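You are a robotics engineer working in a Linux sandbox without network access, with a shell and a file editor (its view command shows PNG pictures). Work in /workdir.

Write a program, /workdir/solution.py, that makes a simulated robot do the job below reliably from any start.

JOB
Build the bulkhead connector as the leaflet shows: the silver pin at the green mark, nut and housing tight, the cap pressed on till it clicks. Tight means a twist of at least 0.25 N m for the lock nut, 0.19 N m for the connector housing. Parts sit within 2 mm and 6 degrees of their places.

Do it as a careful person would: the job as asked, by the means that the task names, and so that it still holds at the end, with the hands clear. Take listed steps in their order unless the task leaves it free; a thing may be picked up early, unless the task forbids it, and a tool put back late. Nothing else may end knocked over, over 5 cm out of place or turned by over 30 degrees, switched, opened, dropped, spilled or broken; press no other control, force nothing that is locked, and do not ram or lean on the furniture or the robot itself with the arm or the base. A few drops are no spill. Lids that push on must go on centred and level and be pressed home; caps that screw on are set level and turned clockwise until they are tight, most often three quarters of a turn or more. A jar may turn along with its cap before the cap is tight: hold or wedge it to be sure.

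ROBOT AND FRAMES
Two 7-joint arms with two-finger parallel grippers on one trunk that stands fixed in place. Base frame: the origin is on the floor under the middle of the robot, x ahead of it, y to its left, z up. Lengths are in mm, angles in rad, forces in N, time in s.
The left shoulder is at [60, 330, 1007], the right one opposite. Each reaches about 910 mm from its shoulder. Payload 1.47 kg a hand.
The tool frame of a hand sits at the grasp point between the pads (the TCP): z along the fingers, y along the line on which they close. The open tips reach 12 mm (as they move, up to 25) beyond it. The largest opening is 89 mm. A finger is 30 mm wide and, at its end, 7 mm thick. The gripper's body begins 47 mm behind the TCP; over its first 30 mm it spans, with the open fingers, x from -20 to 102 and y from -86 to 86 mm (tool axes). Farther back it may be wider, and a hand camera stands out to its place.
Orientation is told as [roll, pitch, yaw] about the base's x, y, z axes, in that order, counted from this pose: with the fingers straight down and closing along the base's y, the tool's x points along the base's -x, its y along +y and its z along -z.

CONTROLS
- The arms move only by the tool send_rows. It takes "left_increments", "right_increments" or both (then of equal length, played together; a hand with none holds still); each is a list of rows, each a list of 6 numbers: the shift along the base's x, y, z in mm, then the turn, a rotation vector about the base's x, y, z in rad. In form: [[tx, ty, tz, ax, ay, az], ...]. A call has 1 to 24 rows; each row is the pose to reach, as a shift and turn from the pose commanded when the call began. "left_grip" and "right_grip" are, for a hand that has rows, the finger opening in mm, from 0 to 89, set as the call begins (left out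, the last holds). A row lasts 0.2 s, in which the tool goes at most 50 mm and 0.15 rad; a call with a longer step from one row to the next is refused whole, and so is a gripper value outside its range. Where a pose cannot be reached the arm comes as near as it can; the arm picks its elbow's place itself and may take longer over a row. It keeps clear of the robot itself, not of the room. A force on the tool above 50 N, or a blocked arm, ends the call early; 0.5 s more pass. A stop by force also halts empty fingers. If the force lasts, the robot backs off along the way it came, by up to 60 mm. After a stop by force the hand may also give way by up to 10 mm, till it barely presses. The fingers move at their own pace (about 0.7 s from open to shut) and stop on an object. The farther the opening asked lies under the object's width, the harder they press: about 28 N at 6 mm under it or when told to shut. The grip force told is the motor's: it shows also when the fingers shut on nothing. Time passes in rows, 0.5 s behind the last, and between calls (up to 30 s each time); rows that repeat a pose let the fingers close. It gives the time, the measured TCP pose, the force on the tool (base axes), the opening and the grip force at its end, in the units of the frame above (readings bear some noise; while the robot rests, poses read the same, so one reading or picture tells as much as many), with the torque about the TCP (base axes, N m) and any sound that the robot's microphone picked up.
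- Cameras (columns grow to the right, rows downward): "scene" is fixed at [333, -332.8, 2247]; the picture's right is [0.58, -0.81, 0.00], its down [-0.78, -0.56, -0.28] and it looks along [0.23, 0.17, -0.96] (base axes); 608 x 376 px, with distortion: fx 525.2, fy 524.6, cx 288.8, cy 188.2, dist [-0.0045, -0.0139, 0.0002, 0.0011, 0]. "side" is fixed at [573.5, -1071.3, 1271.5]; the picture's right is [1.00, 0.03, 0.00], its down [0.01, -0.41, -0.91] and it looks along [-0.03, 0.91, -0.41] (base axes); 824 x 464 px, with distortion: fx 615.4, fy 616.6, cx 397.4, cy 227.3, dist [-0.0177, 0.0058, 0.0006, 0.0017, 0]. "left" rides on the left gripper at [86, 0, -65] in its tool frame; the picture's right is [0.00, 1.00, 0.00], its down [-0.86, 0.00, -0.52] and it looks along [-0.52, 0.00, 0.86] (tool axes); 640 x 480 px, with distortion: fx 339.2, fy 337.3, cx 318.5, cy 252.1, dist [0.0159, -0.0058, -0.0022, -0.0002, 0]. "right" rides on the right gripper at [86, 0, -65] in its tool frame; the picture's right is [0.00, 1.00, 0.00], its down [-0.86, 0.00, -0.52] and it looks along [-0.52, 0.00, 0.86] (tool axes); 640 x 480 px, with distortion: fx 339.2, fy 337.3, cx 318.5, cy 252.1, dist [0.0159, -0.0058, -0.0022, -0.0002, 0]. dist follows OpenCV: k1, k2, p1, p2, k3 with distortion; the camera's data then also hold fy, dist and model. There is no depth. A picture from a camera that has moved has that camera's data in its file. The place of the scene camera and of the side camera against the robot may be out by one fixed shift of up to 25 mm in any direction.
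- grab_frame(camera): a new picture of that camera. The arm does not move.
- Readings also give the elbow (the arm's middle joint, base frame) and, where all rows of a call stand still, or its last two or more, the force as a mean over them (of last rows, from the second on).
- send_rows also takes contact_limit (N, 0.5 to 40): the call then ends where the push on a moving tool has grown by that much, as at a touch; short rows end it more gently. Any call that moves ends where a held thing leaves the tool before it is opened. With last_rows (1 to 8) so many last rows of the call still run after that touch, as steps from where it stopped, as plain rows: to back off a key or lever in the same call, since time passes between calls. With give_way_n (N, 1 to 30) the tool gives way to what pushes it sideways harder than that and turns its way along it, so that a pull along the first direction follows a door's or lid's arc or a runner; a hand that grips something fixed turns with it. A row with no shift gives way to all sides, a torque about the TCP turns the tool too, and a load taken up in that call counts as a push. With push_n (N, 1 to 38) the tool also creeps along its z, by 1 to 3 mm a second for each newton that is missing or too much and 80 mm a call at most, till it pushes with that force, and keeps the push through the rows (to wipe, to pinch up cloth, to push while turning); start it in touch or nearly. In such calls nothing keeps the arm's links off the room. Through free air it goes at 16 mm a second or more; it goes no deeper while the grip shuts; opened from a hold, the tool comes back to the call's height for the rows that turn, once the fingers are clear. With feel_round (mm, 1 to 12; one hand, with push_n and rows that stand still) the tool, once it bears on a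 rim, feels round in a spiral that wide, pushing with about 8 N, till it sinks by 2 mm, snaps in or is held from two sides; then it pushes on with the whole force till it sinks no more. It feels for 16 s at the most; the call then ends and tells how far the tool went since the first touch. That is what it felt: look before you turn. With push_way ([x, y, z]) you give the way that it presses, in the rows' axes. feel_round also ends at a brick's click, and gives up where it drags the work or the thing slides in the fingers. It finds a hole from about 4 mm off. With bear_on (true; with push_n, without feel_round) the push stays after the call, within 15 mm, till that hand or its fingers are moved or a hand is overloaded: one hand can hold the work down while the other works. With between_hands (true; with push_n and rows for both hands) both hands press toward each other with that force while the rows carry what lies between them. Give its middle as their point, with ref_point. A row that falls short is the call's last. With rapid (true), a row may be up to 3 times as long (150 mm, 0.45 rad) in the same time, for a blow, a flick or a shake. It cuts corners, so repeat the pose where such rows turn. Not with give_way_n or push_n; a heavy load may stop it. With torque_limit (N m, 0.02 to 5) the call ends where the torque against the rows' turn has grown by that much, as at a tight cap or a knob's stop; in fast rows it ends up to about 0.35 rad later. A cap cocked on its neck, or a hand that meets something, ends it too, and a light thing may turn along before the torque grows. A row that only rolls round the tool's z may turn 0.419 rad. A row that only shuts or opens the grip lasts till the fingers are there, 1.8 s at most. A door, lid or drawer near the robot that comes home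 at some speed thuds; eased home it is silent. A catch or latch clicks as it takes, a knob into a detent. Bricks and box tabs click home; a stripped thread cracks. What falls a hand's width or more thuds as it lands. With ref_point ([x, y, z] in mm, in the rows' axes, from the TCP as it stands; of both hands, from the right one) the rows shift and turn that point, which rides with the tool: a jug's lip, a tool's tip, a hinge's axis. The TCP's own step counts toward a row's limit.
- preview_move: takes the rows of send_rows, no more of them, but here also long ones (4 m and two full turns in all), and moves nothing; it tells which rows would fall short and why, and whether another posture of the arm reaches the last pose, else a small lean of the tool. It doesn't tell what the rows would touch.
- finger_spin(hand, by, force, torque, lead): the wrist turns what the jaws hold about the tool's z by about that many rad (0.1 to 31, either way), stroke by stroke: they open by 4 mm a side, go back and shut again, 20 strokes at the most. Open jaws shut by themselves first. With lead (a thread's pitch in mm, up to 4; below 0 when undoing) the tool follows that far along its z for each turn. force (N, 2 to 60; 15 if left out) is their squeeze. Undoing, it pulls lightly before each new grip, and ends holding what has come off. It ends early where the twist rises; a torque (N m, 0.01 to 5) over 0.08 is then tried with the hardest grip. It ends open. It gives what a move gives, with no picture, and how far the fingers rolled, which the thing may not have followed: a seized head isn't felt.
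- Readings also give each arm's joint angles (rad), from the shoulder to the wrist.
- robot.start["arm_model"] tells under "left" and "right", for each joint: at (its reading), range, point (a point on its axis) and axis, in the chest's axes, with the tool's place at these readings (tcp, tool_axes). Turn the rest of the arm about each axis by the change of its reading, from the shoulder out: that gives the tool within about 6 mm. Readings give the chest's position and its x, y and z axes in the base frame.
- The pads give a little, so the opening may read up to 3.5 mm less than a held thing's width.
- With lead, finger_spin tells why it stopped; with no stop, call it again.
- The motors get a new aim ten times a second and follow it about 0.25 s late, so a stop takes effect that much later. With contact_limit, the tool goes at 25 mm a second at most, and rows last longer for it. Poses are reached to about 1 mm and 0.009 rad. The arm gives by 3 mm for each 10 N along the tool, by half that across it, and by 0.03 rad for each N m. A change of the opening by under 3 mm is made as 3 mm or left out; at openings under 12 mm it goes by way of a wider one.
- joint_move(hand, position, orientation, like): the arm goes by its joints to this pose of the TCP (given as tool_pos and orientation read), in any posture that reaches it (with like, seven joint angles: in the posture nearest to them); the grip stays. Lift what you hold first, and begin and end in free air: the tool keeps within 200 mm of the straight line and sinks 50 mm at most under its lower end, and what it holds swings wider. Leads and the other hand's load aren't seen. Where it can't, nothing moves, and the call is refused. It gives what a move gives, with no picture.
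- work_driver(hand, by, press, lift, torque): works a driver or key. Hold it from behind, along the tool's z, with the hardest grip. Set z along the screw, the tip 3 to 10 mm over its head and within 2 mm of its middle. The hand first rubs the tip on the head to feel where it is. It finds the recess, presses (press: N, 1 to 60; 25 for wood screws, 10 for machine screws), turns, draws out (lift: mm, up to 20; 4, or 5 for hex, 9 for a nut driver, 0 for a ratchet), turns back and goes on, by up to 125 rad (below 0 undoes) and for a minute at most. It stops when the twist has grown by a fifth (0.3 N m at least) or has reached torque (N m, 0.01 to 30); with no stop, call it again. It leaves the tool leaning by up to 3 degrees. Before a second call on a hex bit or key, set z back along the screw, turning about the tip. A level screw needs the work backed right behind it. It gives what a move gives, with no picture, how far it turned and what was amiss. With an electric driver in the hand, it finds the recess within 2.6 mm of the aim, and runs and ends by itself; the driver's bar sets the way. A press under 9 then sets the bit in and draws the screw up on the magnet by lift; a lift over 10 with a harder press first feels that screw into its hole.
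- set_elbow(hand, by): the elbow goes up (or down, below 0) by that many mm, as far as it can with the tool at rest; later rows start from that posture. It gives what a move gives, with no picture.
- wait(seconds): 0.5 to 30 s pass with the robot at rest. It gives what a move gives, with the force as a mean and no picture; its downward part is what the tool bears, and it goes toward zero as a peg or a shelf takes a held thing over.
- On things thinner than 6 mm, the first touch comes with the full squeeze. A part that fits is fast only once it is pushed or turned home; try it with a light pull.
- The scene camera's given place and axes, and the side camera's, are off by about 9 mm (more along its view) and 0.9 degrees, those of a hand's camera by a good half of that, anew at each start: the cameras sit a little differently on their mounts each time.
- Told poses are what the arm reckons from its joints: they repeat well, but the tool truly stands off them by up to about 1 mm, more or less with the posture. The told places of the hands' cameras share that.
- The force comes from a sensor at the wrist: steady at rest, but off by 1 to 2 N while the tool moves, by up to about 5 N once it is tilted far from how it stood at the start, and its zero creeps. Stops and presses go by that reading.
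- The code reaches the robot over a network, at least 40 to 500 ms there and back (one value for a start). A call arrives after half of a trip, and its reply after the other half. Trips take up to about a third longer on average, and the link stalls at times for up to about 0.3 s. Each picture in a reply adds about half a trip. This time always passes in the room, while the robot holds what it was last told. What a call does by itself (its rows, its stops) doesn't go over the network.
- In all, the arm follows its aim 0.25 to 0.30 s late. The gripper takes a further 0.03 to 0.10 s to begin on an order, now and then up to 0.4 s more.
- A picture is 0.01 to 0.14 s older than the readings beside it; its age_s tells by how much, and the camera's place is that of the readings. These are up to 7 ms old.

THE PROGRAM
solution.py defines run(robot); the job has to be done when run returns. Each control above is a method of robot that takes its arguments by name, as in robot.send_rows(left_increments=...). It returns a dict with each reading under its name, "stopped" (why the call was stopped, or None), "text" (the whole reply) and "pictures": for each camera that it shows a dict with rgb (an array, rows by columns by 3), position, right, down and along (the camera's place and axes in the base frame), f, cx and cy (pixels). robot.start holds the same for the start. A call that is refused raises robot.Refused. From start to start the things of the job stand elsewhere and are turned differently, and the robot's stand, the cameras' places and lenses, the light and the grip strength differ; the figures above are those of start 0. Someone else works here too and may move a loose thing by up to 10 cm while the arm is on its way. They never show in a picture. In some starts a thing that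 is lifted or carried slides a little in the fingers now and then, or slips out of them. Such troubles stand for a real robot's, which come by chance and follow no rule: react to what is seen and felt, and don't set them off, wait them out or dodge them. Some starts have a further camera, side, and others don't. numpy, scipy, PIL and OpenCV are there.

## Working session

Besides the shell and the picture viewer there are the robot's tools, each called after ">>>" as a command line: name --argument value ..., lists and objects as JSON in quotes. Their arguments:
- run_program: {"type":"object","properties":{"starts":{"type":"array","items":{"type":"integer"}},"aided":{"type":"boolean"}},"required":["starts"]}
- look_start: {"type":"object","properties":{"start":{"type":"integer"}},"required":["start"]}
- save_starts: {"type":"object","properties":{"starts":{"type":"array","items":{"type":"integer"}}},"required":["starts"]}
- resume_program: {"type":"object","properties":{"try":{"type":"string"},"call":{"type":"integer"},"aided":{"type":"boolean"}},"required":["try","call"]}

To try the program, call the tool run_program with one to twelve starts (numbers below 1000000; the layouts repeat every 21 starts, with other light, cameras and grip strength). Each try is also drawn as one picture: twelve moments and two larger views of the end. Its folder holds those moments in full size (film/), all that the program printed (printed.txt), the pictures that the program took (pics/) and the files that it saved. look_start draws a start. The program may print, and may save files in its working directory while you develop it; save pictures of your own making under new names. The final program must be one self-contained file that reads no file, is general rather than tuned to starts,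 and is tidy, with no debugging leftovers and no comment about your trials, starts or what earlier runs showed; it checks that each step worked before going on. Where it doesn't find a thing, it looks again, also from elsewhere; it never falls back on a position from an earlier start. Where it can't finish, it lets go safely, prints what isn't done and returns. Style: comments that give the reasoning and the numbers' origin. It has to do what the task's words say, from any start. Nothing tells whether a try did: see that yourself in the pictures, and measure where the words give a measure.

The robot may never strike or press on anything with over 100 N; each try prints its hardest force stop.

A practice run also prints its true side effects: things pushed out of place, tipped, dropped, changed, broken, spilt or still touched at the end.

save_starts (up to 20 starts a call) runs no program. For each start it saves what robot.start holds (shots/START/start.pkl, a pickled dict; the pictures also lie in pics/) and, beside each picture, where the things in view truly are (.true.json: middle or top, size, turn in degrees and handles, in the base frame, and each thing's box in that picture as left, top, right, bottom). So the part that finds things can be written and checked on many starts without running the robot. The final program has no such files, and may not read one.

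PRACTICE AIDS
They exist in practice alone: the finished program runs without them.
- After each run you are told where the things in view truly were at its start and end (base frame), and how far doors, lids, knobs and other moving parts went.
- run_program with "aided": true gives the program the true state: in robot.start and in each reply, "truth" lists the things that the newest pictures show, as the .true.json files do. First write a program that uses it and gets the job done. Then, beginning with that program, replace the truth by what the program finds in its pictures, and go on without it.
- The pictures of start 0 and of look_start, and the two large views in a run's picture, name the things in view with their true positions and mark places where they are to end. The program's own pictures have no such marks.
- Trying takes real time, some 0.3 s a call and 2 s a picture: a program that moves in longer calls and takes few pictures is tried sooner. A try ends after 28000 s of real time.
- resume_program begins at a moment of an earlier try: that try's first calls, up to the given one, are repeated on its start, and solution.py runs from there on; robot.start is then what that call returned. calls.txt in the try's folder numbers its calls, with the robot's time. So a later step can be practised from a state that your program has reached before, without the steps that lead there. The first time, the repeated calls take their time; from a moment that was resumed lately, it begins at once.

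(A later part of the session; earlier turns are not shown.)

```bash
cd /workdir; python3 -c "
import json,pickle
for s in range(21):
    d=pickle.load(open(f'shots/{s}/start.pkl','rb'))
    T={}
    for c in d['pictures']:
        for t in json.load(open(f'shots/{s}/pics/000_{c}.true.json'))['things']:
            T[(t['name'],tuple(t['centre']))]=t
    print('==',s,list(d['pictures']),d['left_tool_pos'],d['right_tool_pos'],d['chest position'], d['pictures']['scene']['position'], d['pictures']['scene']['rgb'].shape, d['pictures']['left']['f'])
    for k in sorted(T):
        t=T[k]
        if 'contact' in t['name']: continue
        print('   ',t['name'],t['centre'],t['size'],t['yaw'],t['foot_top_z'])
    print('    n contact',sum('contact' in k[0] for k in T))
"
python3 -c "
from PIL import Image
ims=[Image.open(f'/workdir/shots/{s}/pics/000_scene.png') for s in range(12)]
W,H=ims[0].size
o=Image.new('RGB',(W*3,H*4))
for i,m in enumerate(ims): o.paste(m.resize((W,H)),((i%3)*W,(i//3)*H))
o.save('/workdir/pics/scenes.png')
"
```

```text
== 0 ['scene', 'right', 'left', 'side'] [432.2, 165.4, 1018.6] [328.3, -627.4, 1022.5] [0.1, 0.0, 1007.0] [ 333.  -332.8 2247. ] (376, 608, 3) 339.2
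    coding ring [763.0, -415.0, 745.0] [55.0, 55.0, 10.0] -46.0 [740.0, 750.0]
    connector housing [805.0, -127.0, 770.0] [56.0, 56.0, 60.0] -54.0 [740.0, 800.0]
    connector shell [665.0, 0.0, 763.0] [62.0, 62.0, 43.0] -90.0 [742.0, 785.0]
    dust cap [731.0, -304.0, 747.0] [55.0, 55.0, 15.0] 42.0 [740.0, 755.0]
    earth pin [685.0, -185.0, 787.0] [9.0, 9.0, 86.0] -90.0 [744.0, 830.0]
    flange gasket [665.0, 170.0, 756.0] [58.0, 58.0, 4.0] -90.0 [754.0, 758.0]
    lock nut [762.0, 369.0, 745.0] [57.0, 57.0, 9.0] 20.0 [740.0, 749.0]
    lower insert [575.0, -86.0, 755.0] [42.0, 40.0, 31.0] -26.0 [740.0, 771.0]
    seal disc [792.0, 49.0, 744.0] [41.0, 41.0, 9.0] -162.0 [740.0, 749.0]
    upper insert [577.0, 45.0, 747.0] [41.0, 41.0, 14.0] 46.0 [740.0, 754.0]
    n contact 5
== 1 ['scene', 'right', 'left', 'side'] [425.3, 182.1, 1065.2] [434.9, -239.5, 998.7] [0.1, -0.0, 1007.1] [ 487.8  -78.1 1714.2] (376, 608, 3) 339.2
    coding ring [548.0, -124.0, 745.0] [55.0, 55.0, 10.0] -133.0 [740.0, 750.0]
    connector housing [844.0, -8.0, 770.0] [56.0, 56.0, 60.0] -170.0 [740.0, 800.0]
    connector shell [665.0, 0.0, 763.0] [62.0, 62.0, 43.0] -90.0 [742.0, 785.0]
    dust cap [676.0, -301.0, 747.0] [55.0, 55.0, 15.0] -96.0 [740.0, 755.0]
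    earth pin [685.0, -185.0, 787.0] [9.0, 9.0, 86.0] -90.0 [744.0, 830.0]
    flange gasket [665.0, 170.0, 756.0] [58.0, 58.0, 4.0] -90.0 [754.0, 758.0]
    lock nut [633.0, 273.0, 745.0] [57.0, 57.0, 9.0] -5.0 [740.0, 749.0]
    lower insert [779.0, -163.0, 755.0] [42.0, 40.0, 31.0] -126.0 [740.0, 771.0]
    seal disc [760.0, 288.0, 744.0] [41.0, 41.0, 9.0] 100.0 [740.0, 749.0]
    upper insert [550.0, 60.0, 747.0] [41.0, 41.0, 14.0] -60.0 [740.0, 754.0]
    n contact 5
== 2 ['scene', 'right', 'left', 'side'] [438.7, 148.1, 1031.5] [341.1, -615.1, 1017.7] [0.1, -0.1, 1007.0] [ 765.6 -158.  1907.4] (376, 608, 3) 339.2
    coding ring [798.0, -296.0, 745.0] [55.0, 55.0, 10.0] 86.0 [740.0, 750.0]
    connector housing [780.0, -156.0, 770.0] [56.0, 56.0, 60.0] 58.0 [740.0, 800.0]
    connector shell [665.0, 0.0, 763.0] [62.0, 62.0, 43.0] -90.0 [742.0, 785.0]
    dust cap [569.0, -272.0, 747.0] [55.0, 55.0, 15.0] 55.0 [740.0, 755.0]
    earth pin [685.0, -185.0, 787.0] [9.0, 9.0, 86.0] -90.0 [744.0, 830.0]
    flange gasket [665.0, 170.0, 756.0] [58.0, 58.0, 4.0] -90.0 [754.0, 758.0]
    lock nut [552.0, 137.0, 745.0] [57.0, 57.0, 9.0] 102.0 [740.0, 749.0]
    lower insert [661.0, 269.0, 755.0] [42.0, 40.0, 31.0] -149.0 [740.0, 771.0]
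    seal disc [747.0, 210.0, 744.0] [41.0, 41.0, 9.0] 74.0 [740.0, 749.0]
    upper insert [579.0, 253.0, 747.0] [41.0, 41.0, 14.0] -136.0 [740.0, 754.0]
    n contact 5
== 3 ['scene', 'right', 'left', 'side'] [445.6, 125.6, 1034.2] [554.1, -220.0, 994.5] [0.1, 0.0, 1006.9] [ 451.7   49.3 1718.5] (376, 608, 3) 339.2
    coding ring [799.0, -182.0, 745.0] [55.0, 55.0, 10.0] -84.0 [740.0, 750.0]
    connector housing [807.0, 20.0, 770.0] [56.0, 56.0, 60.0] -111.0 [740.0, 800.0]
    connector shell [665.0, 0.0, 763.0] [62.0, 62.0, 43.0] -90.0 [742.0, 785.0]
    dust cap [694.0, -354.0, 747.0] [55.0, 55.0, 15.0] -5.0 [740.0, 755.0]
    earth pin [685.0, -185.0, 787.0] [9.0, 9.0, 86.0] -90.0 [744.0, 830.0]
    flange gasket [665.0, 170.0, 756.0] [58.0, 58.0, 4.0] -90.0 [754.0, 758.0]
    lock nut [562.0, 253.0, 745.0] [57.0, 57.0, 9.0] -35.0 [740.0, 749.0]
    lower insert [718.0, 298.0, 755.0] [42.0, 40.0, 31.0] 21.0 [740.0, 771.0]
    seal disc [564.0, 43.0, 744.0] [41.0, 41.0, 9.0] 153.0 [740.0, 749.0]
    upper insert [707.0, 96.0, 747.0] [41.0, 41.0, 14.0] -152.0 [740.0, 754.0]
    n contact 5
== 4 ['scene', 'right', 'left', 'side'] [443.0, 134.4, 1061.2] [476.5, -228.7, 993.2] [-0.1, -0.2, 1007.1] [ 506.5  232.1 1754.5] (376, 608, 3) 339.2
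    coding ring [565.0, -120.0, 745.0] [55.0, 55.0, 10.0] 17.0 [740.0, 750.0]
    connector housing [775.0, -174.0, 770.0] [56.0, 56.0, 60.0] 172.0 [740.0, 800.0]
    connector shell [665.0, 0.0, 763.0] [62.0, 62.0, 43.0] -90.0 [742.0, 785.0]
    dust cap [610.0, -408.0, 747.0] [55.0, 55.0, 15.0] -126.0 [740.0, 755.0]
    earth pin [685.0, -185.0, 787.0] [9.0, 9.0, 86.0] -90.0 [744.0, 830.0]
    flange gasket [660.0, 171.0, 756.0] [58.0, 58.0, 4.0] -89.0 [754.0, 758.0]
    lock nut [574.0, 174.0, 745.0] [57.0, 57.0, 9.0] -61.0 [740.0, 749.0]
    lower insert [773.0, 36.0, 755.0] [42.0, 40.0, 31.0] 72.0 [740.0, 771.0]
    seal disc [593.0, 364.0, 744.0] [41.0, 41.0, 9.0] -142.0 [740.0, 749.0]
    upper insert [770.0, 236.0, 747.0] [41.0, 41.0, 14.0] 140.0 [740.0, 754.0]
    n contact 5
== 5 ['scene', 'right', 'left', 'side'] [404.1, 225.7, 1042.9] [445.9, -125.4, 1045.7] [-0.0, 0.1, 1007.0] [ 513.6  149.7 1707.3] (376, 608, 3) 339.2
    coding ring [750.0, 116.0, 745.0] [55.0, 55.0, 10.0] 75.0 [740.0, 750.0]
    connector housing [779.0, -28.0, 770.0] [56.0, 56.0, 60.0] -64.0 [740.0, 800.0]
    connector shell [665.0, 100.0, 763.0] [62.0, 62.0, 43.0] -90.0 [742.0, 785.0]
    dust cap [794.0, -125.0, 747.0] [55.0, 55.0, 15.0] 71.0 [740.0, 755.0]
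    earth pin [685.0, -85.0, 787.0] [9.0, 9.0, 86.0] -90.0 [744.0, 830.0]
    flange gasket [665.0, 270.0, 756.0] [58.0, 58.0, 4.0] -90.0 [754.0, 758.0]
    lock nut [655.0, 401.0, 745.0] [57.0, 57.0, 9.0] -131.0 [740.0, 749.0]
    lower insert [835.0, 65.0, 755.0] [42.0, 40.0, 31.0] 175.0 [740.0, 771.0]
    seal disc [561.0, 158.0, 744.0] [41.0, 41.0, 9.0] -150.0 [740.0, 749.0]
    upper insert [766.0, 373.0, 747.0] [41.0, 41.0, 14.0] -109.0 [740.0, 754.0]
    n contact 5
== 6 ['scene', 'right', 'left', 'side'] [410.8, 214.2, 1069.6] [355.1, -165.4, 1095.3] [-0.1, 0.1, 1007.0] [ 548.7    6.6 1733.4] (376, 608, 3) 339.2
    coding ring [644.0, -252.0, 745.0] [55.0, 55.0, 10.0] 110.0 [740.0, 750.0]
    connector housing [870.0, 100.0, 770.0] [56.0, 56.0, 60.0] 67.0 [740.0, 800.0]
    dust cap [738.0, -287.0, 747.0] [55.0, 55.0, 15.0] -37.0 [740.0, 755.0]
    earth pin [735.0, -135.0, 787.0] [9.0, 9.0, 86.0] -90.0 [744.0, 830.0]
    flange gasket [715.0, 220.0, 756.0] [58.0, 58.0, 4.0] -90.0 [754.0, 758.0]
    lock nut [783.0, 324.0, 745.0] [57.0, 57.0, 9.0] 39.0 [740.0, 749.0]
    lower insert [605.0, 66.0, 755.0] [42.0, 40.0, 31.0] -57.0 [740.0, 771.0]
    seal disc [857.0, 191.0, 744.0] [41.0, 41.0, 9.0] -61.0 [740.0, 749.0]
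    upper insert [598.0, 183.0, 747.0] [41.0, 41.0, 14.0] -17.0 [740.0, 754.0]
    n contact 5
== 7 ['scene', 'right', 'left', 'side'] [410.1, 214.0, 1021.0] [428.1, -175.1, 1073.3] [-0.1, -0.0, 1007.1] [ 420.6  336.3 1703.3] (376, 608, 3) 339.2
    coding ring [824.0, -22.0, 745.0] [55.0, 55.0, 10.0] -54.0 [740.0, 750.0]
    connector housing [817.0, -114.0, 770.0] [56.0, 56.0, 60.0] -13.0 [740.0, 800.0]
    connector shell [665.0, 50.0, 763.0] [62.0, 62.0, 43.0] -90.0 [742.0, 785.0]
    dust cap [720.0, -250.0, 747.0] [55.0, 55.0, 15.0] -100.0 [740.0, 755.0]
    earth pin [685.0, -135.0, 787.0] [9.0, 9.0, 86.0] -90.0 [744.0, 830.0]
    flange gasket [669.0, 217.0, 756.0] [58.0, 58.0, 4.0] -89.0 [754.0, 758.0]
    lock nut [762.0, 345.0, 745.0] [57.0, 57.0, 9.0] 29.0 [740.0, 749.0]
    lower insert [846.0, 380.0, 755.0] [42.0, 40.0, 31.0] 130.0 [740.0, 771.0]
    seal disc [565.0, -35.0, 744.0] [41.0, 41.0, 9.0] -108.0 [740.0, 749.0]
    upper insert [565.0, 213.0, 747.0] [41.0, 41.0, 14.0] -148.0 [740.0, 754.0]
    n contact 5
== 8 ['scene', 'right', 'left', 'side'] [436.4, 155.1, 1032.2] [411.1, -212.4, 1035.8] [0.3, 0.1, 1007.0] [ 443.6 -278.7 1696.5] (376, 608, 3) 339.2
    coding ring [577.0, -81.0, 745.0] [55.0, 55.0, 10.0] -98.0 [740.0, 750.0]
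    connector housing [821.0, -57.0, 770.0] [56.0, 56.0, 60.0] 112.0 [740.0, 800.0]
    connector shell [665.0, 0.0, 763.0] [62.0, 62.0, 43.0] -90.0 [742.0, 785.0]
    dust cap [668.0, -361.0, 747.0] [55.0, 55.0, 15.0] 81.0 [740.0, 755.0]
    earth pin [685.0, -185.0, 787.0] [9.0, 9.0, 86.0] -90.0 [744.0, 830.0]
    flange gasket [665.0, 170.0, 756.0] [58.0, 58.0, 4.0] -90.0 [754.0, 758.0]
    lock nut [706.0, 313.0, 745.0] [57.0, 57.0, 9.0] -79.0 [740.0, 749.0]
    lower insert [560.0, 345.0, 755.0] [42.0, 40.0, 31.0] -98.0 [740.0, 771.0]
    seal disc [564.0, 90.0, 744.0] [41.0, 41.0, 9.0] -178.0 [740.0, 749.0]
    upper insert [840.0, 25.0, 747.0] [41.0, 41.0, 14.0] 83.0 [740.0, 754.0]
    n contact 5
== 9 ['scene', 'right', 'left', 'side'] [362.8, 148.0, 1082.0] [397.4, -237.6, 1102.3] [-0.1, 0.1, 1006.9] [ 588.5   73.4 1761.2] (376, 608, 3) 339.2
    coding ring [556.0, -199.0, 745.0] [55.0, 55.0, 10.0] -160.0 [740.0, 750.0]
    connector housing [778.0, -33.0, 770.0] [56.0, 56.0, 60.0] -164.0 [740.0, 800.0]
    dust cap [762.0, -362.0, 747.0] [55.0, 55.0, 15.0] -84.0 [740.0, 755.0]
    earth pin [685.0, -235.0, 787.0] [9.0, 9.0, 86.0] -90.0 [744.0, 830.0]
    flange gasket [665.0, 120.0, 756.0] [58.0, 58.0, 4.0] -90.0 [754.0, 758.0]
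    lock nut [705.0, 276.0, 745.0] [57.0, 57.0, 9.0] 142.0 [740.0, 749.0]
    lower insert [547.0, -38.0, 755.0] [42.0, 40.0, 31.0] -102.0 [740.0, 771.0]
    seal disc [562.0, 160.0, 744.0] [41.0, 41.0, 9.0] -62.0 [740.0, 749.0]
    upper insert [789.0, 218.0, 747.0] [41.0, 41.0, 14.0] 157.0 [740.0, 754.0]
    n contact 5
== 10 ['scene', 'right', 'left', 'side'] [434.9, 159.8, 1048.3] [376.6, -267.9, 1072.2] [0.0, -0.1, 1007.0] [ 185.2 -201.6 2088.1] (376, 608, 3) 339.2
    coding ring [568.0, -164.0, 745.0] [55.0, 55.0, 10.0] -173.0 [740.0, 750.0]
    connector housing [806.0, -201.0, 770.0] [56.0, 56.0, 60.0] 169.0 [740.0, 800.0]
    connector shell [665.0, -50.0, 763.0] [62.0, 62.0, 43.0] -90.0 [742.0, 785.0]
    dust cap [717.0, -506.0, 747.0] [55.0, 55.0, 15.0] -49.0 [740.0, 755.0]
    earth pin [685.0, -235.0, 787.0] [9.0, 9.0, 86.0] -90.0 [744.0, 830.0]
    flange gasket [665.0, 120.0, 756.0] [58.0, 58.0, 4.0] -90.0 [754.0, 758.0]
    lock nut [645.0, 244.0, 745.0] [57.0, 57.0, 9.0] -100.0 [740.0, 749.0]
    lower insert [772.0, 41.0, 755.0] [42.0, 40.0, 31.0] 40.0 [740.0, 771.0]
    seal disc [799.0, 205.0, 744.0] [41.0, 41.0, 9.0] 53.0 [740.0, 749.0]
    upper insert [563.0, 84.0, 747.0] [41.0, 41.0, 14.0] -45.0 [740.0, 754.0]
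    n contact 5
== 11 ['scene', 'right', 'left', 'side'] [481.6, 230.8, 995.5] [351.2, -605.1, 1035.1] [-0.1, 0.0, 1007.1] [ 734.6 -206.  1887.6] (376, 608, 3) 339.2
    coding ring [822.0, -159.0, 745.0] [55.0, 55.0, 10.0] -105.0 [740.0, 750.0]
    connector housing [786.0, -56.0, 770.0] [56.0, 56.0, 60.0] 146.0 [740.0, 800.0]
    connector shell [665.0, 0.0, 763.0] [62.0, 62.0, 43.0] -90.0 [742.0, 785.0]
    dust cap [735.0, -319.0, 747.0] [55.0, 55.0, 15.0] -122.0 [740.0, 755.0]
    earth pin [685.0, -185.0, 787.0] [9.0, 9.0, 86.0] -90.0 [744.0, 830.0]
    flange gasket [662.0, 172.0, 756.0] [58.0, 58.0, 4.0] -93.0 [754.0, 758.0]
    lock nut [566.0, 157.0, 745.0] [57.0, 57.0, 9.0] 64.0 [740.0, 749.0]
    lower insert [798.0, 46.0, 755.0] [42.0, 40.0, 31.0] -55.0 [740.0, 771.0]
    seal disc [547.0, 270.0, 744.0] [41.0, 41.0, 9.0] 108.0 [740.0, 749.0]
    upper insert [666.0, 289.0, 747.0] [41.0, 41.0, 14.0] -172.0 [740.0, 754.0]
    n contact 5
== 12 ['scene', 'right', 'left', 'side'] [434.1, 161.0, 1070.0] [395.1, -241.0, 1048.0] [-0.2, 0.1, 1007.0] [ 398.3    6.3 1812.8] (376, 608, 3) 339.2
    coding ring [901.0, -323.0, 745.0] [55.0, 55.0, 10.0] 43.0 [740.0, 750.0]
    connector housing [785.0, -65.0, 770.0] [56.0, 56.0, 60.0] 95.0 [740.0, 800.0]
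    connector shell [665.0, 0.0, 763.0] [62.0, 62.0, 43.0] -90.0 [742.0, 785.0]
    dust cap [649.0, -303.0, 747.0] [55.0, 55.0, 15.0] -103.0 [740.0, 755.0]
    earth pin [685.0, -185.0, 787.0] [9.0, 9.0, 86.0] -90.0 [744.0, 830.0]
    flange gasket [665.0, 170.0, 756.0] [58.0, 58.0, 4.0] -90.0 [754.0, 758.0]
    lock nut [721.0, 285.0, 745.0] [57.0, 57.0, 9.0] -73.0 [740.0, 749.0]
    lower insert [813.0, -228.0, 755.0] [42.0, 40.0, 31.0] 54.0 [740.0, 771.0]
    seal disc [555.0, -52.0, 744.0] [41.0, 41.0, 9.0] 155.0 [740.0, 749.0]
    upper insert [544.0, 123.0, 747.0] [41.0, 41.0, 14.0] 76.0 [740.0, 754.0]
    n contact 5
== 13 ['scene', 'right', 'left', 'side'] [443.5, 132.1, 1022.7] [314.5, -639.7, 1031.5] [0.0, 0.1, 1006.9] [ 526.  -309.3 1867.5] (376, 608, 3) 339.2
    coding ring [568.0, -322.0, 745.0] [55.0, 55.0, 10.0] 90.0 [740.0, 750.0]
    connector housing [792.0, -122.0, 770.0] [56.0, 56.0, 60.0] -119.0 [740.0, 800.0]
    connector shell [665.0, -50.0, 763.0] [62.0, 62.0, 43.0] -90.0 [742.0, 785.0]
    dust cap [702.0, -409.0, 747.0] [55.0, 55.0, 15.0] -138.0 [740.0, 755.0]
    earth pin [685.0, -235.0, 787.0] [9.0, 9.0, 86.0] -90.0 [744.0, 830.0]
    flange gasket [665.0, 120.0, 756.0] [58.0, 58.0, 4.0] -90.0 [754.0, 758.0]
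    lock nut [559.0, 50.0, 745.0] [57.0, 57.0, 9.0] 175.0 [740.0, 749.0]
    lower insert [574.0, -208.0, 755.0] [42.0, 40.0, 31.0] -1.0 [740.0, 771.0]
    seal disc [559.0, 171.0, 744.0] [41.0, 41.0, 9.0] -79.0 [740.0, 749.0]
    upper insert [749.0, 37.0, 747.0] [41.0, 41.0, 14.0] -140.0 [740.0, 754.0]
    n contact 5
== 14 ['scene', 'right', 'left', 'side'] [443.4, 131.9, 1036.2] [406.3, -222.1, 1086.7] [0.0, 0.0, 1007.0] [ 456.   104.8 1726.5] (376, 608, 3) 339.2
    coding ring [885.0, -168.0, 745.0] [55.0, 55.0, 10.0] -41.0 [740.0, 750.0]
    connector housing [763.0, -92.0, 770.0] [56.0, 56.0, 60.0] -43.0 [740.0, 800.0]
    connector shell [665.0, 0.0, 763.0] [62.0, 62.0, 43.0] -90.0 [742.0, 785.0]
    dust cap [678.0, -309.0, 747.0] [55.0, 55.0, 15.0] 106.0 [740.0, 755.0]
    earth pin [685.0, -185.0, 787.0] [9.0, 9.0, 86.0] -90.0 [744.0, 830.0]
    flange gasket [665.0, 170.0, 756.0] [58.0, 58.0, 4.0] -90.0 [754.0, 758.0]
    lock nut [596.0, 339.0, 745.0] [57.0, 57.0, 9.0] -39.0 [740.0, 749.0]
    lower insert [561.0, 18.0, 755.0] [42.0, 40.0, 31.0] -9.0 [740.0, 771.0]
    seal disc [779.0, 66.0, 744.0] [41.0, 41.0, 9.0] 53.0 [740.0, 749.0]
    upper insert [742.0, 237.0, 747.0] [41.0, 41.0, 14.0] -90.0 [740.0, 754.0]
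    n contact 5
== 15 ['scene', 'right', 'left', 'side'] [411.5, 212.6, 1097.5] [437.0, -152.6, 1063.3] [-0.1, -0.1, 1007.2] [ 384.4   34.9 1775.7] (376, 608, 3) 339.2
    coding ring [790.0, -223.0, 745.0] [55.0, 55.0, 10.0] -21.0 [740.0, 750.0]
    connector housing [760.0, -51.0, 770.0] [56.0, 56.0, 60.0] -64.0 [740.0, 800.0]
    connector shell [665.0, 50.0, 763.0] [62.0, 62.0, 43.0] -90.0 [742.0, 785.0]
    dust cap [616.0, -282.0, 747.0] [55.0, 55.0, 15.0] -117.0 [740.0, 755.0]
    earth pin [685.0, -135.0, 787.0] [9.0, 9.0, 86.0] -90.0 [744.0, 830.0]
    flange gasket [667.0, 221.0, 756.0] [58.0, 58.0, 4.0] -96.0 [754.0, 758.0]
    lock nut [630.0, 419.0, 745.0] [57.0, 57.0, 9.0] 115.0 [740.0, 749.0]
    lower insert [547.0, 290.0, 755.0] [42.0, 40.0, 31.0] -18.0 [740.0, 771.0]
    seal disc [763.0, 41.0, 744.0] [41.0, 41.0, 9.0] -123.0 [740.0, 749.0]
    upper insert [554.0, 79.0, 747.0] [41.0, 41.0, 14.0] -143.0 [740.0, 754.0]
    n contact 5
== 16 ['scene', 'right', 'left', 'side'] [428.4, 174.9, 1063.8] [407.1, -220.6, 1075.0] [-0.1, 0.1, 1007.0] [ 467.   215.6 1707. ] (376, 608, 3) 339.2
    coding ring [566.0, -228.0, 745.0] [55.0, 55.0, 10.0] -157.0 [740.0, 750.0]
    connector housing [746.0, -89.0, 770.0] [56.0, 56.0, 60.0] -174.0 [740.0, 800.0]
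    connector shell [665.0, 0.0, 763.0] [62.0, 62.0, 43.0] -90.0 [742.0, 785.0]
    dust cap [782.0, -271.0, 747.0] [55.0, 55.0, 15.0] 61.0 [740.0, 755.0]
    earth pin [685.0, -185.0, 787.0] [9.0, 9.0, 86.0] -90.0 [744.0, 830.0]
    flange gasket [665.0, 170.0, 756.0] [58.0, 58.0, 4.0] -90.0 [754.0, 758.0]
    lock nut [681.0, 298.0, 745.0] [57.0, 57.0, 9.0] 82.0 [740.0, 749.0]
    lower insert [562.0, 339.0, 755.0] [42.0, 40.0, 31.0] 175.0 [740.0, 771.0]
    seal disc [759.0, 208.0, 744.0] [41.0, 41.0, 9.0] -157.0 [740.0, 749.0]
    upper insert [737.0, 80.0, 747.0] [41.0, 41.0, 14.0] 156.0 [740.0, 754.0]
    n contact 5
== 17 ['scene', 'right', 'left', 'side'] [420.0, 194.4, 1018.5] [414.0, -206.9, 1067.3] [-0.0, -0.1, 1007.1] [ 395.9   55.9 1751.3] (376, 608, 3) 339.2
    coding ring [871.0, -284.0, 745.0] [55.0, 55.0, 10.0] 154.0 [740.0, 750.0]
    connector housing [784.0, -29.0, 770.0] [56.0, 56.0, 60.0] -103.0 [740.0, 800.0]
    connector shell [665.0, 0.0, 763.0] [62.0, 62.0, 43.0] -90.0 [742.0, 785.0]
    dust cap [731.0, -416.0, 747.0] [55.0, 55.0, 15.0] -109.0 [740.0, 755.0]
    earth pin [685.0, -185.0, 787.0] [9.0, 9.0, 86.0] -90.0 [744.0, 830.0]
    flange gasket [665.0, 170.0, 756.0] [58.0, 58.0, 4.0] -90.0 [754.0, 758.0]
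    lock nut [577.0, 135.0, 745.0] [57.0, 57.0, 9.0] -153.0 [740.0, 749.0]
    lower insert [558.0, 227.0, 755.0] [42.0, 40.0, 31.0] 96.0 [740.0, 771.0]
    seal disc [572.0, -60.0, 744.0] [41.0, 41.0, 9.0] -118.0 [740.0, 749.0]
    upper insert [753.0, 183.0, 747.0] [41.0, 41.0, 14.0] 18.0 [740.0, 754.0]
    n contact 5
== 18 ['scene', 'right', 'left', 'side'] [441.4, 140.0, 994.7] [351.3, -605.1, 1009.6] [-0.0, 0.1, 1007.0] [ 329.5 -363.3 1814. ] (376, 608, 3) 339.2
    coding ring [836.0, -324.0, 745.0] [55.0, 55.0, 10.0] 28.0 [740.0, 750.0]
    connector housing [828.0, 84.0, 770.0] [56.0, 56.0, 60.0] 34.0 [740.0, 800.0]
    connector shell [665.0, 0.0, 763.0] [62.0, 62.0, 43.0] -90.0 [742.0, 785.0]
    dust cap [767.0, -219.0, 747.0] [55.0, 55.0, 15.0] -120.0 [740.0, 755.0]
    earth pin [685.0, -185.0, 787.0] [9.0, 9.0, 86.0] -90.0 [744.0, 830.0]
    flange gasket [665.0, 170.0, 756.0] [58.0, 58.0, 4.0] -90.0 [754.0, 758.0]
    lock nut [675.0, 279.0, 745.0] [57.0, 57.0, 9.0] -119.0 [740.0, 749.0]
    lower insert [553.0, -73.0, 755.0] [42.0, 40.0, 31.0] 76.0 [740.0, 771.0]
    seal disc [595.0, 286.0, 744.0] [41.0, 41.0, 9.0] 72.0 [740.0, 749.0]
    upper insert [753.0, 155.0, 747.0] [41.0, 41.0, 14.0] -1.0 [740.0, 754.0]
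    n contact 5
== 19 ['scene', 'right', 'left', 'side'] [402.4, 228.0, 1078.7] [471.7, -641.5, 1048.7] [-0.2, -0.0, 1006.9] [ 322.4 -329.4 1837.2] (376, 608, 3) 339.2
    coding ring [577.0, 36.0, 745.0] [55.0, 55.0, 10.0] -8.0 [740.0, 750.0]
    connector housing [804.0, 20.0, 770.0] [56.0, 56.0, 60.0] -73.0 [740.0, 800.0]
    connector shell [665.0, 100.0, 763.0] [62.0, 62.0, 43.0] -90.0 [742.0, 785.0]
    dust cap [830.0, -136.0, 747.0] [55.0, 55.0, 15.0] 7.0 [740.0, 755.0]
    earth pin [685.0, -85.0, 787.0] [9.0, 9.0, 86.0] -90.0 [744.0, 830.0]
    flange gasket [665.0, 270.0, 756.0] [58.0, 58.0, 4.0] -90.0 [754.0, 758.0]
    lock nut [612.0, 398.0, 745.0] [57.0, 57.0, 9.0] 76.0 [740.0, 749.0]
    lower insert [803.0, 274.0, 755.0] [42.0, 40.0, 31.0] -130.0 [740.0, 771.0]
    seal disc [723.0, 396.0, 744.0] [41.0, 41.0, 9.0] 143.0 [740.0, 749.0]
    upper insert [566.0, 265.0, 747.0] [41.0, 41.0, 14.0] -149.0 [740.0, 754.0]
    n contact 5
== 20 ['scene', 'right', 'left', 'side'] [447.8, 117.3, 996.8] [308.9, -644.2, 1026.9] [-0.1, -0.1, 1006.9] [ 716.4  -74.1 1894.9] (376, 608, 3) 339.2
    coding ring [567.0, -203.0, 745.0] [55.0, 55.0, 10.0] 12.0 [740.0, 750.0]
    connector housing [783.0, -229.0, 770.0] [56.0, 56.0, 60.0] -66.0 [740.0, 800.0]
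    connector shell [665.0, -100.0, 763.0] [62.0, 62.0, 43.0] -90.0 [742.0, 785.0]
    dust cap [729.0, -392.0, 747.0] [55.0, 55.0, 15.0] -49.0 [740.0, 755.0]
    earth pin [685.0, -285.0, 787.0] [9.0, 9.0, 86.0] -90.0 [744.0, 830.0]
    flange gasket [665.0, 70.0, 756.0] [58.0, 58.0, 4.0] -90.0 [754.0, 758.0]
    lock nut [590.0, 171.0, 745.0] [57.0, 57.0, 9.0] 28.0 [740.0, 749.0]
    lower insert [894.0, 84.0, 755.0] [42.0, 40.0, 31.0] -4.0 [740.0, 771.0]
    seal disc [790.0, -43.0, 744.0] [41.0, 41.0, 9.0] 123.0 [740.0, 749.0]
    upper insert [748.0, 260.0, 747.0] [41.0, 41.0, 14.0] -128.0 [740.0, 754.0]
    n contact 5
```

View /workdir/pics/scenes.png

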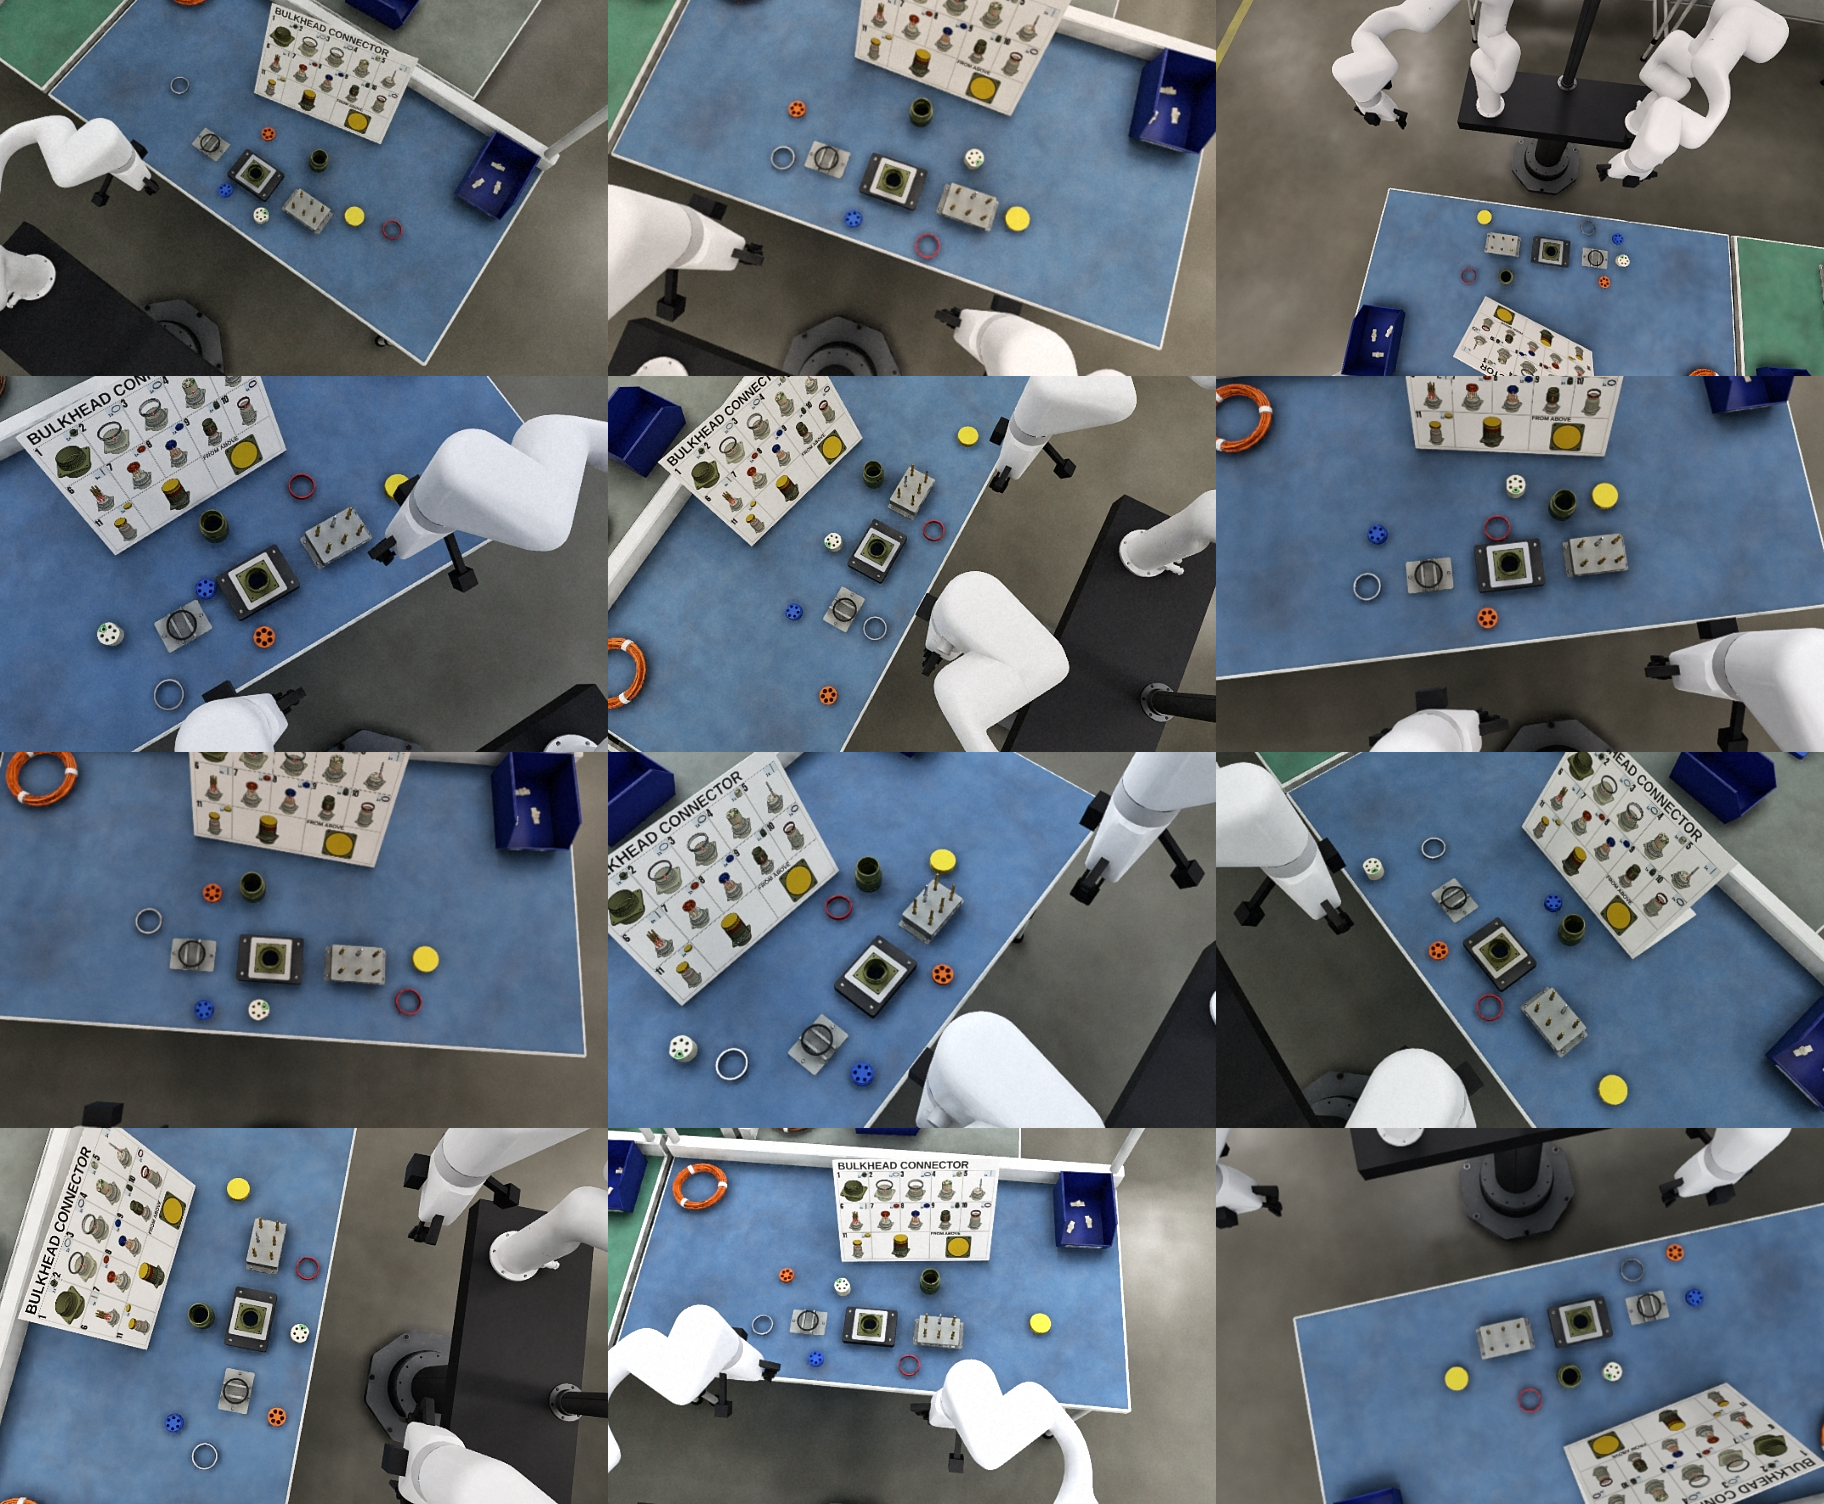

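```bash
cd /workdir; mkdir -p dev; cat > dev/lib0.py <<'EOF'
import numpy as np, cv2, pickle
from scipy.spatial.transform import Rotation as Rot
R0 = np.diag([-1., 1., -1.])
def rpy(o): return Rot.from_euler('xyz', o)
class Arm:
    def __init__(s, robot, hand):
        s.r = robot; s.h = hand
        s.last = robot.start
        s.p = np.array(robot.start[hand+'_tool_pos'], float)
        s.R = rpy(robot.start[hand+'_orientation'])
    def pos(s): return np.array(s.last[s.h+'_tool_pos'])
    def go(s, p, o=None, grip=None, step=40., astep=0.13, hold=0, **kw):
        p = np.array(p, float); R = s.R if o is None else (o if isinstance(o, Rot) else rpy(o))
        d = p - s.p; w = (R*s.R.inv()).as_rotvec()
        n = int(max(1, np.ceil(np.linalg.norm(d)/step), np.ceil(np.linalg.norm(w)/astep)))
        done = 0
        while done < n:
            m = min(24-hold, n-done)
            rows = [list(d*(i+1)/n)+list(w*(i+1)/n) for i in range(m)]
            if done+m == n: rows += [rows[-1]]*hold
            a = {s.h+'_increments': [[float(x) for x in r] for r in rows]}
            if grip is not None: a[s.h+'_grip'] = grip
            s.last = s.r.send_rows(**a, **kw)
            if s.last['stopped']:
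                s.p = s.pos(); s.R = rpy(s.last[s.h+'_orientation']); print('STOP', s.last['stopped']); return s.last
            s.p = s.p + d*m/n; s.R = Rot.from_rotvec(w*m/n)*s.R
            done += m
        return s.last
    def pic(s, name=None, cam=None):
        r = s.r.grab_frame(camera=cam or s.h)
        p = r['pictures'][cam or s.h]
        if name: pickle.dump(r, open(name+'.pkl','wb'))
        return p
EOF
cat > dev/ex1.py <<'EOF'
def run(robot):
    R = Arm(robot,'right'); L = Arm(robot,'left')
    r = R.go([600,-150,1050],[0,0,0]); print(r['text']); print(r.keys(), r['pictures'].keys())
    r = R.go([750,-120,1000],[0,-0.4,0]); print(r['text']); R.pic('a1')
    r = R.go([800,-60,960],[0,-0.4,0]); print(r['text']); R.pic('a2')
    r = R.go([800,-200,960],[0,-0.4,0]); print(r['text']); R.pic('a3')
    R.go([700,-100,1000],[0,0,0])
    R.go([665,0,860],[0,0,0]); R.pic('b1')
    R.go([665,0,815],[0,0,0]); R.pic('b2')
    R.go([665,0,880],[0,0,0])
    R.go([665,-185,880],[0,0,0]); R.pic('b3')
    R.go([575,-86,880],[0,0,0])
    R.go([575,-86,800],[0,0,0]); R.pic('b4')
    R.go([577,45,800],[0,0,0]); R.pic('b5')
    R.go([577,45,880],[0,0,0])
    R.go([792,49,880],[0,0,0])
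    R.go([792,49,790],[0,0,0]); R.pic('b6')
    R.go([792,49,880],[0,0,0])
    R.go([805,-127,880],[0,0,0])
    R.go([805,-127,830],[0,0,0]); R.pic('b7')
    R.go([805,-127,900],[0,0,0])
    R.go([731,-304,900],[0,0,0])
    R.go([731,-304,790],[0,0,0]); R.pic('b8')
    R.go([763,-415,790],[0,0,0]); R.pic('b9')
    L.go([665,170,900],[0,0,0])
    L.go([665,170,790],[0,0,0]); L.pic('b10')
    L.go([762,369,790],[0,0,0]); r=L.pic('b11')
EOF
cat dev/lib0.py dev/ex1.py > solution.py
```

```text
(no output)
```

>>> run_program --starts '[0]' --aided true

```text
start 0: the program ran to its end; ended at 43 s after 39 calls; force stops 0; side effects: none; picture: runs/003_start0/film.png
truly, at the start (base frame, mm): flange gasket middle [665.0, 170.0, 756.0], turned -90.0 degrees; lower insert middle [575.0, -86.0, 755.0], turned -26.0 degrees; earth pin middle [685.0, -185.0, 787.0], turned -90.0 degrees; contact pin middle [685.0, -221.0, 785.0], turned -90.0 degrees; contact pin middle [645.0, -149.0, 785.0], turned -90.0 degrees; contact pin middle [645.0, -185.0, 785.0], turned -90.0 degrees; contact pin middle [645.0, -221.0, 785.0], turned -90.0 degrees; contact pin middle [685.0, -149.0, 785.0], turned -90.0 degrees; seal disc middle [792.0, 49.0, 744.0], turned -162.0 degrees; upper insert middle [577.0, 45.0, 747.0], turned 46.0 degrees; coding ring middle [763.0, -415.0, 745.0], turned -46.0 degrees; lock nut middle [762.0, 369.0, 745.0], turned 20.0 degrees; connector housing middle [805.0, -127.0, 770.0], turned -54.0 degrees; dust cap middle [731.0, -304.0, 747.0], turned 42.0 degrees; connector shell middle [665.0, 0.0, 763.0], turned -90.0 degrees
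truly, at the end (base frame, mm): flange gasket middle [665.0, 170.0, 756.0], turned -90.0 degrees; lower insert middle [575.0, -86.0, 755.0], turned -26.0 degrees; earth pin middle [685.0, -185.0, 787.0], turned -90.0 degrees; contact pin middle [685.0, -221.0, 785.0], turned -90.0 degrees; contact pin middle [645.0, -149.0, 785.0], turned -90.0 degrees; contact pin middle [645.0, -185.0, 785.0], turned -90.0 degrees; contact pin middle [645.0, -221.0, 785.0], turned -90.0 degrees; contact pin middle [685.0, -149.0, 785.0], turned -90.0 degrees; seal disc middle [792.0, 49.0, 744.0], turned -162.0 degrees; upper insert middle [577.0, 45.0, 747.0], turned 46.0 degrees; coding ring middle [763.0, -415.0, 745.0], turned -46.0 degrees; lock nut middle [762.0, 369.0, 745.0], turned 20.0 degrees; connector housing middle [805.0, -127.0, 770.0], turned -54.0 degrees; dust cap middle [731.0, -304.0, 747.0], turned 42.0 degrees; wire coil middle [1070.0, 570.0, 753.0], turned 155.0 degrees; connector shell middle [665.0, 0.0, 763.0], turned -90.0 degrees
ion', 'chest axes', 'truth', 'pictures']) dict_keys([])
time: 5.3
left_tool_pos: [432.1, 165.4, 1018.6]
left_orientation: [0.0, 0.0, 0.0]
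left_ft_force: [0.1, -0.1, 0.1]
left_moment: [0.02, 0.02, 0.0]
left_grip_width: 88.8
left_grip_force: 0.0
left_joint angles: [0.688, -0.246, -0.244, 2.142, -0.063, 1.239, -2.67]
left_elbow: [51.0, 353.9, 1304.2]
right_tool_pos: [749.7, -119.9, 1000.2]
right_orientation: [0.003, -0.398, -0.004]
right_ft_force: [-0.7, -0.7, 0.5]
right_moment: [0.09, -0.07, 0.04]
right_grip_width: 88.8
right_grip_force: 0.0
right_joint angles: [-2.138, -0.967, 1.885, 1.196, 0.937, 1.145, 3.053]
right_elbow: [236.9, -146.0, 1160.0]
right joints allow a turn about the tool's z of: [0.0, -6.283]
chest position: [0.1, 0.0, 1007.0]
chest axes: [[1.0, 0.0, 0.0], [0.0, 1.0, 0.0], [0.0, 0.0, 1.0]]
time: 6.6
left_tool_pos: [432.4, 165.3, 1018.5]
left_orientation: [0.0, 0.0, 0.002]
left_ft_force: [-0.2, -0.1, 0.1]
left_moment: [0.03, -0.01, 0.01]
left_grip_width: 88.8
left_grip_force: 0.1
left_joint angles: [0.688, -0.246, -0.244, 2.142, -0.061, 1.239, -2.67]
left_elbow: [51.0, 353.9, 1304.2]
right_tool_pos: [773.1, -91.3, 980.7]
right_orientation: [0.002, -0.401, 0.001]
right_ft_force: [0.7, 0.1, 0.3]
right_moment: [-0.02, 0.11, 0.0]
right_grip_width: 88.8
right_grip_force: 0.0
right_joint angles: [-2.232, -1.386, 1.323, 0.969, 1.59, 1.478, 3.061]
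right_elbow: [275.8, -135.9, 1074.1]
right hand out of reach, approached as far as the arm can: row 2 (row 2: joint 7 at its end (1 is at the shoulder); short by 17.0 mm and 0.0 rad)
right joints allow a turn about the tool's z of: [0.0, -6.109]
chest position: [0.2, 0.0, 1007.0]
chest axes: [[1.0, 0.0002, 0.0], [-0.0002, 1.0, 0.0], [0.0, 0.0, 1.0]]
time: 8.1
left_tool_pos: [432.3, 165.5, 1018.5]
left_orientation: [0.0, 0.0, 0.0]
left_ft_force: [0.0, 0.0, 0.2]
left_moment: [0.02, 0.0, 0.0]
left_grip_width: 88.8
left_grip_force: 0.0
left_joint angles: [0.688, -0.246, -0.244, 2.142, -0.063, 1.239, -2.67]
left_elbow: [51.0, 353.9, 1304.2]
right_tool_pos: [772.8, -230.7, 980.6]
right_orientation: [0.002, -0.399, 0.004]
right_ft_force: [0.3, 0.3, 0.3]
right_moment: [-0.03, 0.07, -0.02]
right_grip_width: 88.8
right_grip_force: 0.1
right_joint angles: [-2.264, -1.367, 1.347, 1.243, 1.602, 1.478, 2.745]
right_elbow: [281.0, -143.9, 1077.9]
right joints allow a turn about the tool's z of: [0.175, -5.76]
chest position: [0.2, 0.0, 1007.0]
chest axes: [[1.0, -0.0001, -0.0001], [0.0001, 1.0, 0.0], [0.0001, 0.0, 1.0]]
```

```bash
cd /workdir; ls runs/003_start0 runs/003_start0/*/ | head -80; cat runs/003_start0/calls.txt; head -30 runs/003_start0/printed.txt
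```

```text
runs/003_start0:
a1.pkl
a2.pkl
a3.pkl
b1.pkl
b10.pkl
b11.pkl
b2.pkl
b3.pkl
b4.pkl
b5.pkl
b6.pkl
b7.pkl
b8.pkl
b9.pkl
calls.txt
film
film.png
pics
printed.txt
solution.py

runs/003_start0/film/:
00_0s.png
01_5s.png
02_5s.png
03_11s.png
04_17s.png
05_23s.png
06_23s.png
07_28s.png
08_33s.png
09_38s.png
10_38s.png
11_43s.png

runs/003_start0/pics/:
000_left.json
000_left.png
000_right.json
000_right.png
000_scene.json
000_scene.png
000_side.json
000_side.png
004_right.json
004_right.png
006_right.json
006_right.png
008_right.json
008_right.png
012_right.json
012_right.png
014_right.json
014_right.png
017_right.json
017_right.png
021_right.json
021_right.png
023_right.json
023_right.png
028_right.json
028_right.png
033_right.json
033_right.png
037_right.json
037_right.png
040_right.json
040_right.png
044_left.json
044_left.png
046_left.json
046_left.png
1 3.6 s send_rows
2 5.3 s send_rows
3 5.4 s grab_frame
4 6.6 s send_rows
5 6.7 s grab_frame
6 8.1 s send_rows
7 8.2 s grab_frame
8 9.7 s send_rows
9 11.3 s send_rows
10 11.4 s grab_frame
11 12.5 s send_rows
12 12.6 s grab_frame
13 13.7 s send_rows
14 15.3 s send_rows
15 15.4 s grab_frame
16 16.9 s send_rows
17 17.9 s send_rows
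18 18.0 s grab_frame
19 19.5 s send_rows
20 19.6 s grab_frame
21 20.6 s send_rows
22 21.5 s send_rows
23 22.7 s send_rows
24 22.8 s grab_frame
25 24.1 s send_rows
26 26.5 s send_rows
27 28.3 s send_rows
28 28.4 s grab_frame
29 29.5 s send_rows
30 31.9 s send_rows
31 33.3 s send_rows
32 33.4 s grab_frame
33 35.5 s send_rows
34 35.6 s grab_frame
35 38.5 s send_rows
36 40.5 s send_rows
37 40.6 s grab_frame
38 42.5 s send_rows
39 42.6 s grab_frame
time: 3.6
left_tool_pos: [432.2, 165.6, 1018.7]
left_orientation: [0.0, 0.0, 0.0]
left_ft_force: [0.0, 0.2, 0.0]
left_moment: [-0.02, 0.0, 0.01]
left_grip_width: 88.8
left_grip_force: 0.1
left_joint angles: [0.688, -0.246, -0.244, 2.142, -0.063, 1.239, -2.67]
left_elbow: [51.0, 353.9, 1304.2]
right_tool_pos: [599.5, -149.3, 1049.8]
right_orientation: [-0.002, 0.002, 0.002]
right_ft_force: [0.0, -0.3, 0.7]
right_moment: [0.06, 0.0, -0.01]
right_grip_width: 88.8
right_grip_force: 0.1
right_joint angles: [-1.955, -0.703, 1.782, 1.346, 0.684, 1.611, 3.061]
right_elbow: [182.0, -166.1, 1223.0]
right joints allow a turn about the tool's z of: [0.0, -6.283]
chest position: [0.1, 0.1, 1007.0]
chest axes: [[1.0, 0.0002, 0.0], [-0.0002, 1.0, 0.0], [0.0, 0.0, 1.0]]
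dict_keys(['stopped', 'text', 'time', 'left_tool_pos', 'left_orientation', 'left_ft_force', 'left_moment', 'left_grip_width', 'left_grip_force', 'left_joint angles', 'left_elbow', 'right_tool_pos', 'right_orientation', 'right_ft_force', 'right_moment', 'right_grip_width', 'right_grip_force', 'right_joint angles', 'right_elbow', "right joints allow a turn about the tool's z of", 'chest position', 'chest axes', 'truth', 'pictures']) dict_keys([])
time: 5.3
left_tool_pos: [432.1, 165.4, 1018.6]
left_orientation: [0.0, 0.0, 0.0]
left_ft_force: [0.1, -0.1, 0.1]
left_moment: [0.02, 0.02, 0.0]
left_grip_width: 88.8
left_grip_force: 0.0
left_joint angles: [0.688, -0.246, -0.244, 2.142, -0.063, 1.239, -2.67]
left_elbow: [51.0, 353.9, 1304.2]
```

```bash
cd /workdir; cat > dev/mont.py <<'EOF'
import sys, cv2, numpy as np
def mont(files, out, cols=2, scale=1.0, crop=None, flip=False):
    ims=[]
    for f in files:
        im=cv2.imread(f)
        if crop: im=im[crop[1]:crop[3],crop[0]:crop[2]]
        if flip: im=im[::-1,::-1]
        im=cv2.resize(im,None,fx=scale,fy=scale,interpolation=cv2.INTER_CUBIC)
        cv2.putText(im,f.split('/')[-1],(4,14),0,0.5,(0,255,255),1)
        ims.append(im)
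    H=max(i.shape[0] for i in ims); W=max(i.shape[1] for i in ims)
    rows=(len(ims)+cols-1)//cols
    o=np.zeros((rows*H,cols*W,3),np.uint8)
    for k,i in enumerate(ims): o[(k//cols)*H:(k//cols)*H+i.shape[0],(k%cols)*W:(k%cols)*W+i.shape[1]]=i
    cv2.imwrite(out,o)
if __name__=='__main__':
    import argparse
    a=argparse.ArgumentParser(); a.add_argument('files',nargs='+'); a.add_argument('-o',default='/workdir/pics/m.png'); a.add_argument('-c',type=int,default=2); a.add_argument('-s',type=float,default=1); a.add_argument('--crop',type=int,nargs=4); a.add_argument('--flip',action='store_true')
    a=a.parse_args(); mont(a.files,a.o,a.c,a.s,a.crop,a.flip)
EOF
P=runs/003_start0/pics; python3 dev/mont.py $P/006_right.png $P/008_right.png --flip -s 2.2 -c 1 -o pics/m.png;  python3 dev/mont.py $P/0{12,14,17,21,23,28}_right.png  -s 1 -c 3 -o pics/m2.png; python3 dev/mont.py $P/0{33,37,40}_right.png $P/04{4,6}_left.png  -s 1 -c 3 -o pics/m3.png
```

```text
(no output)
```

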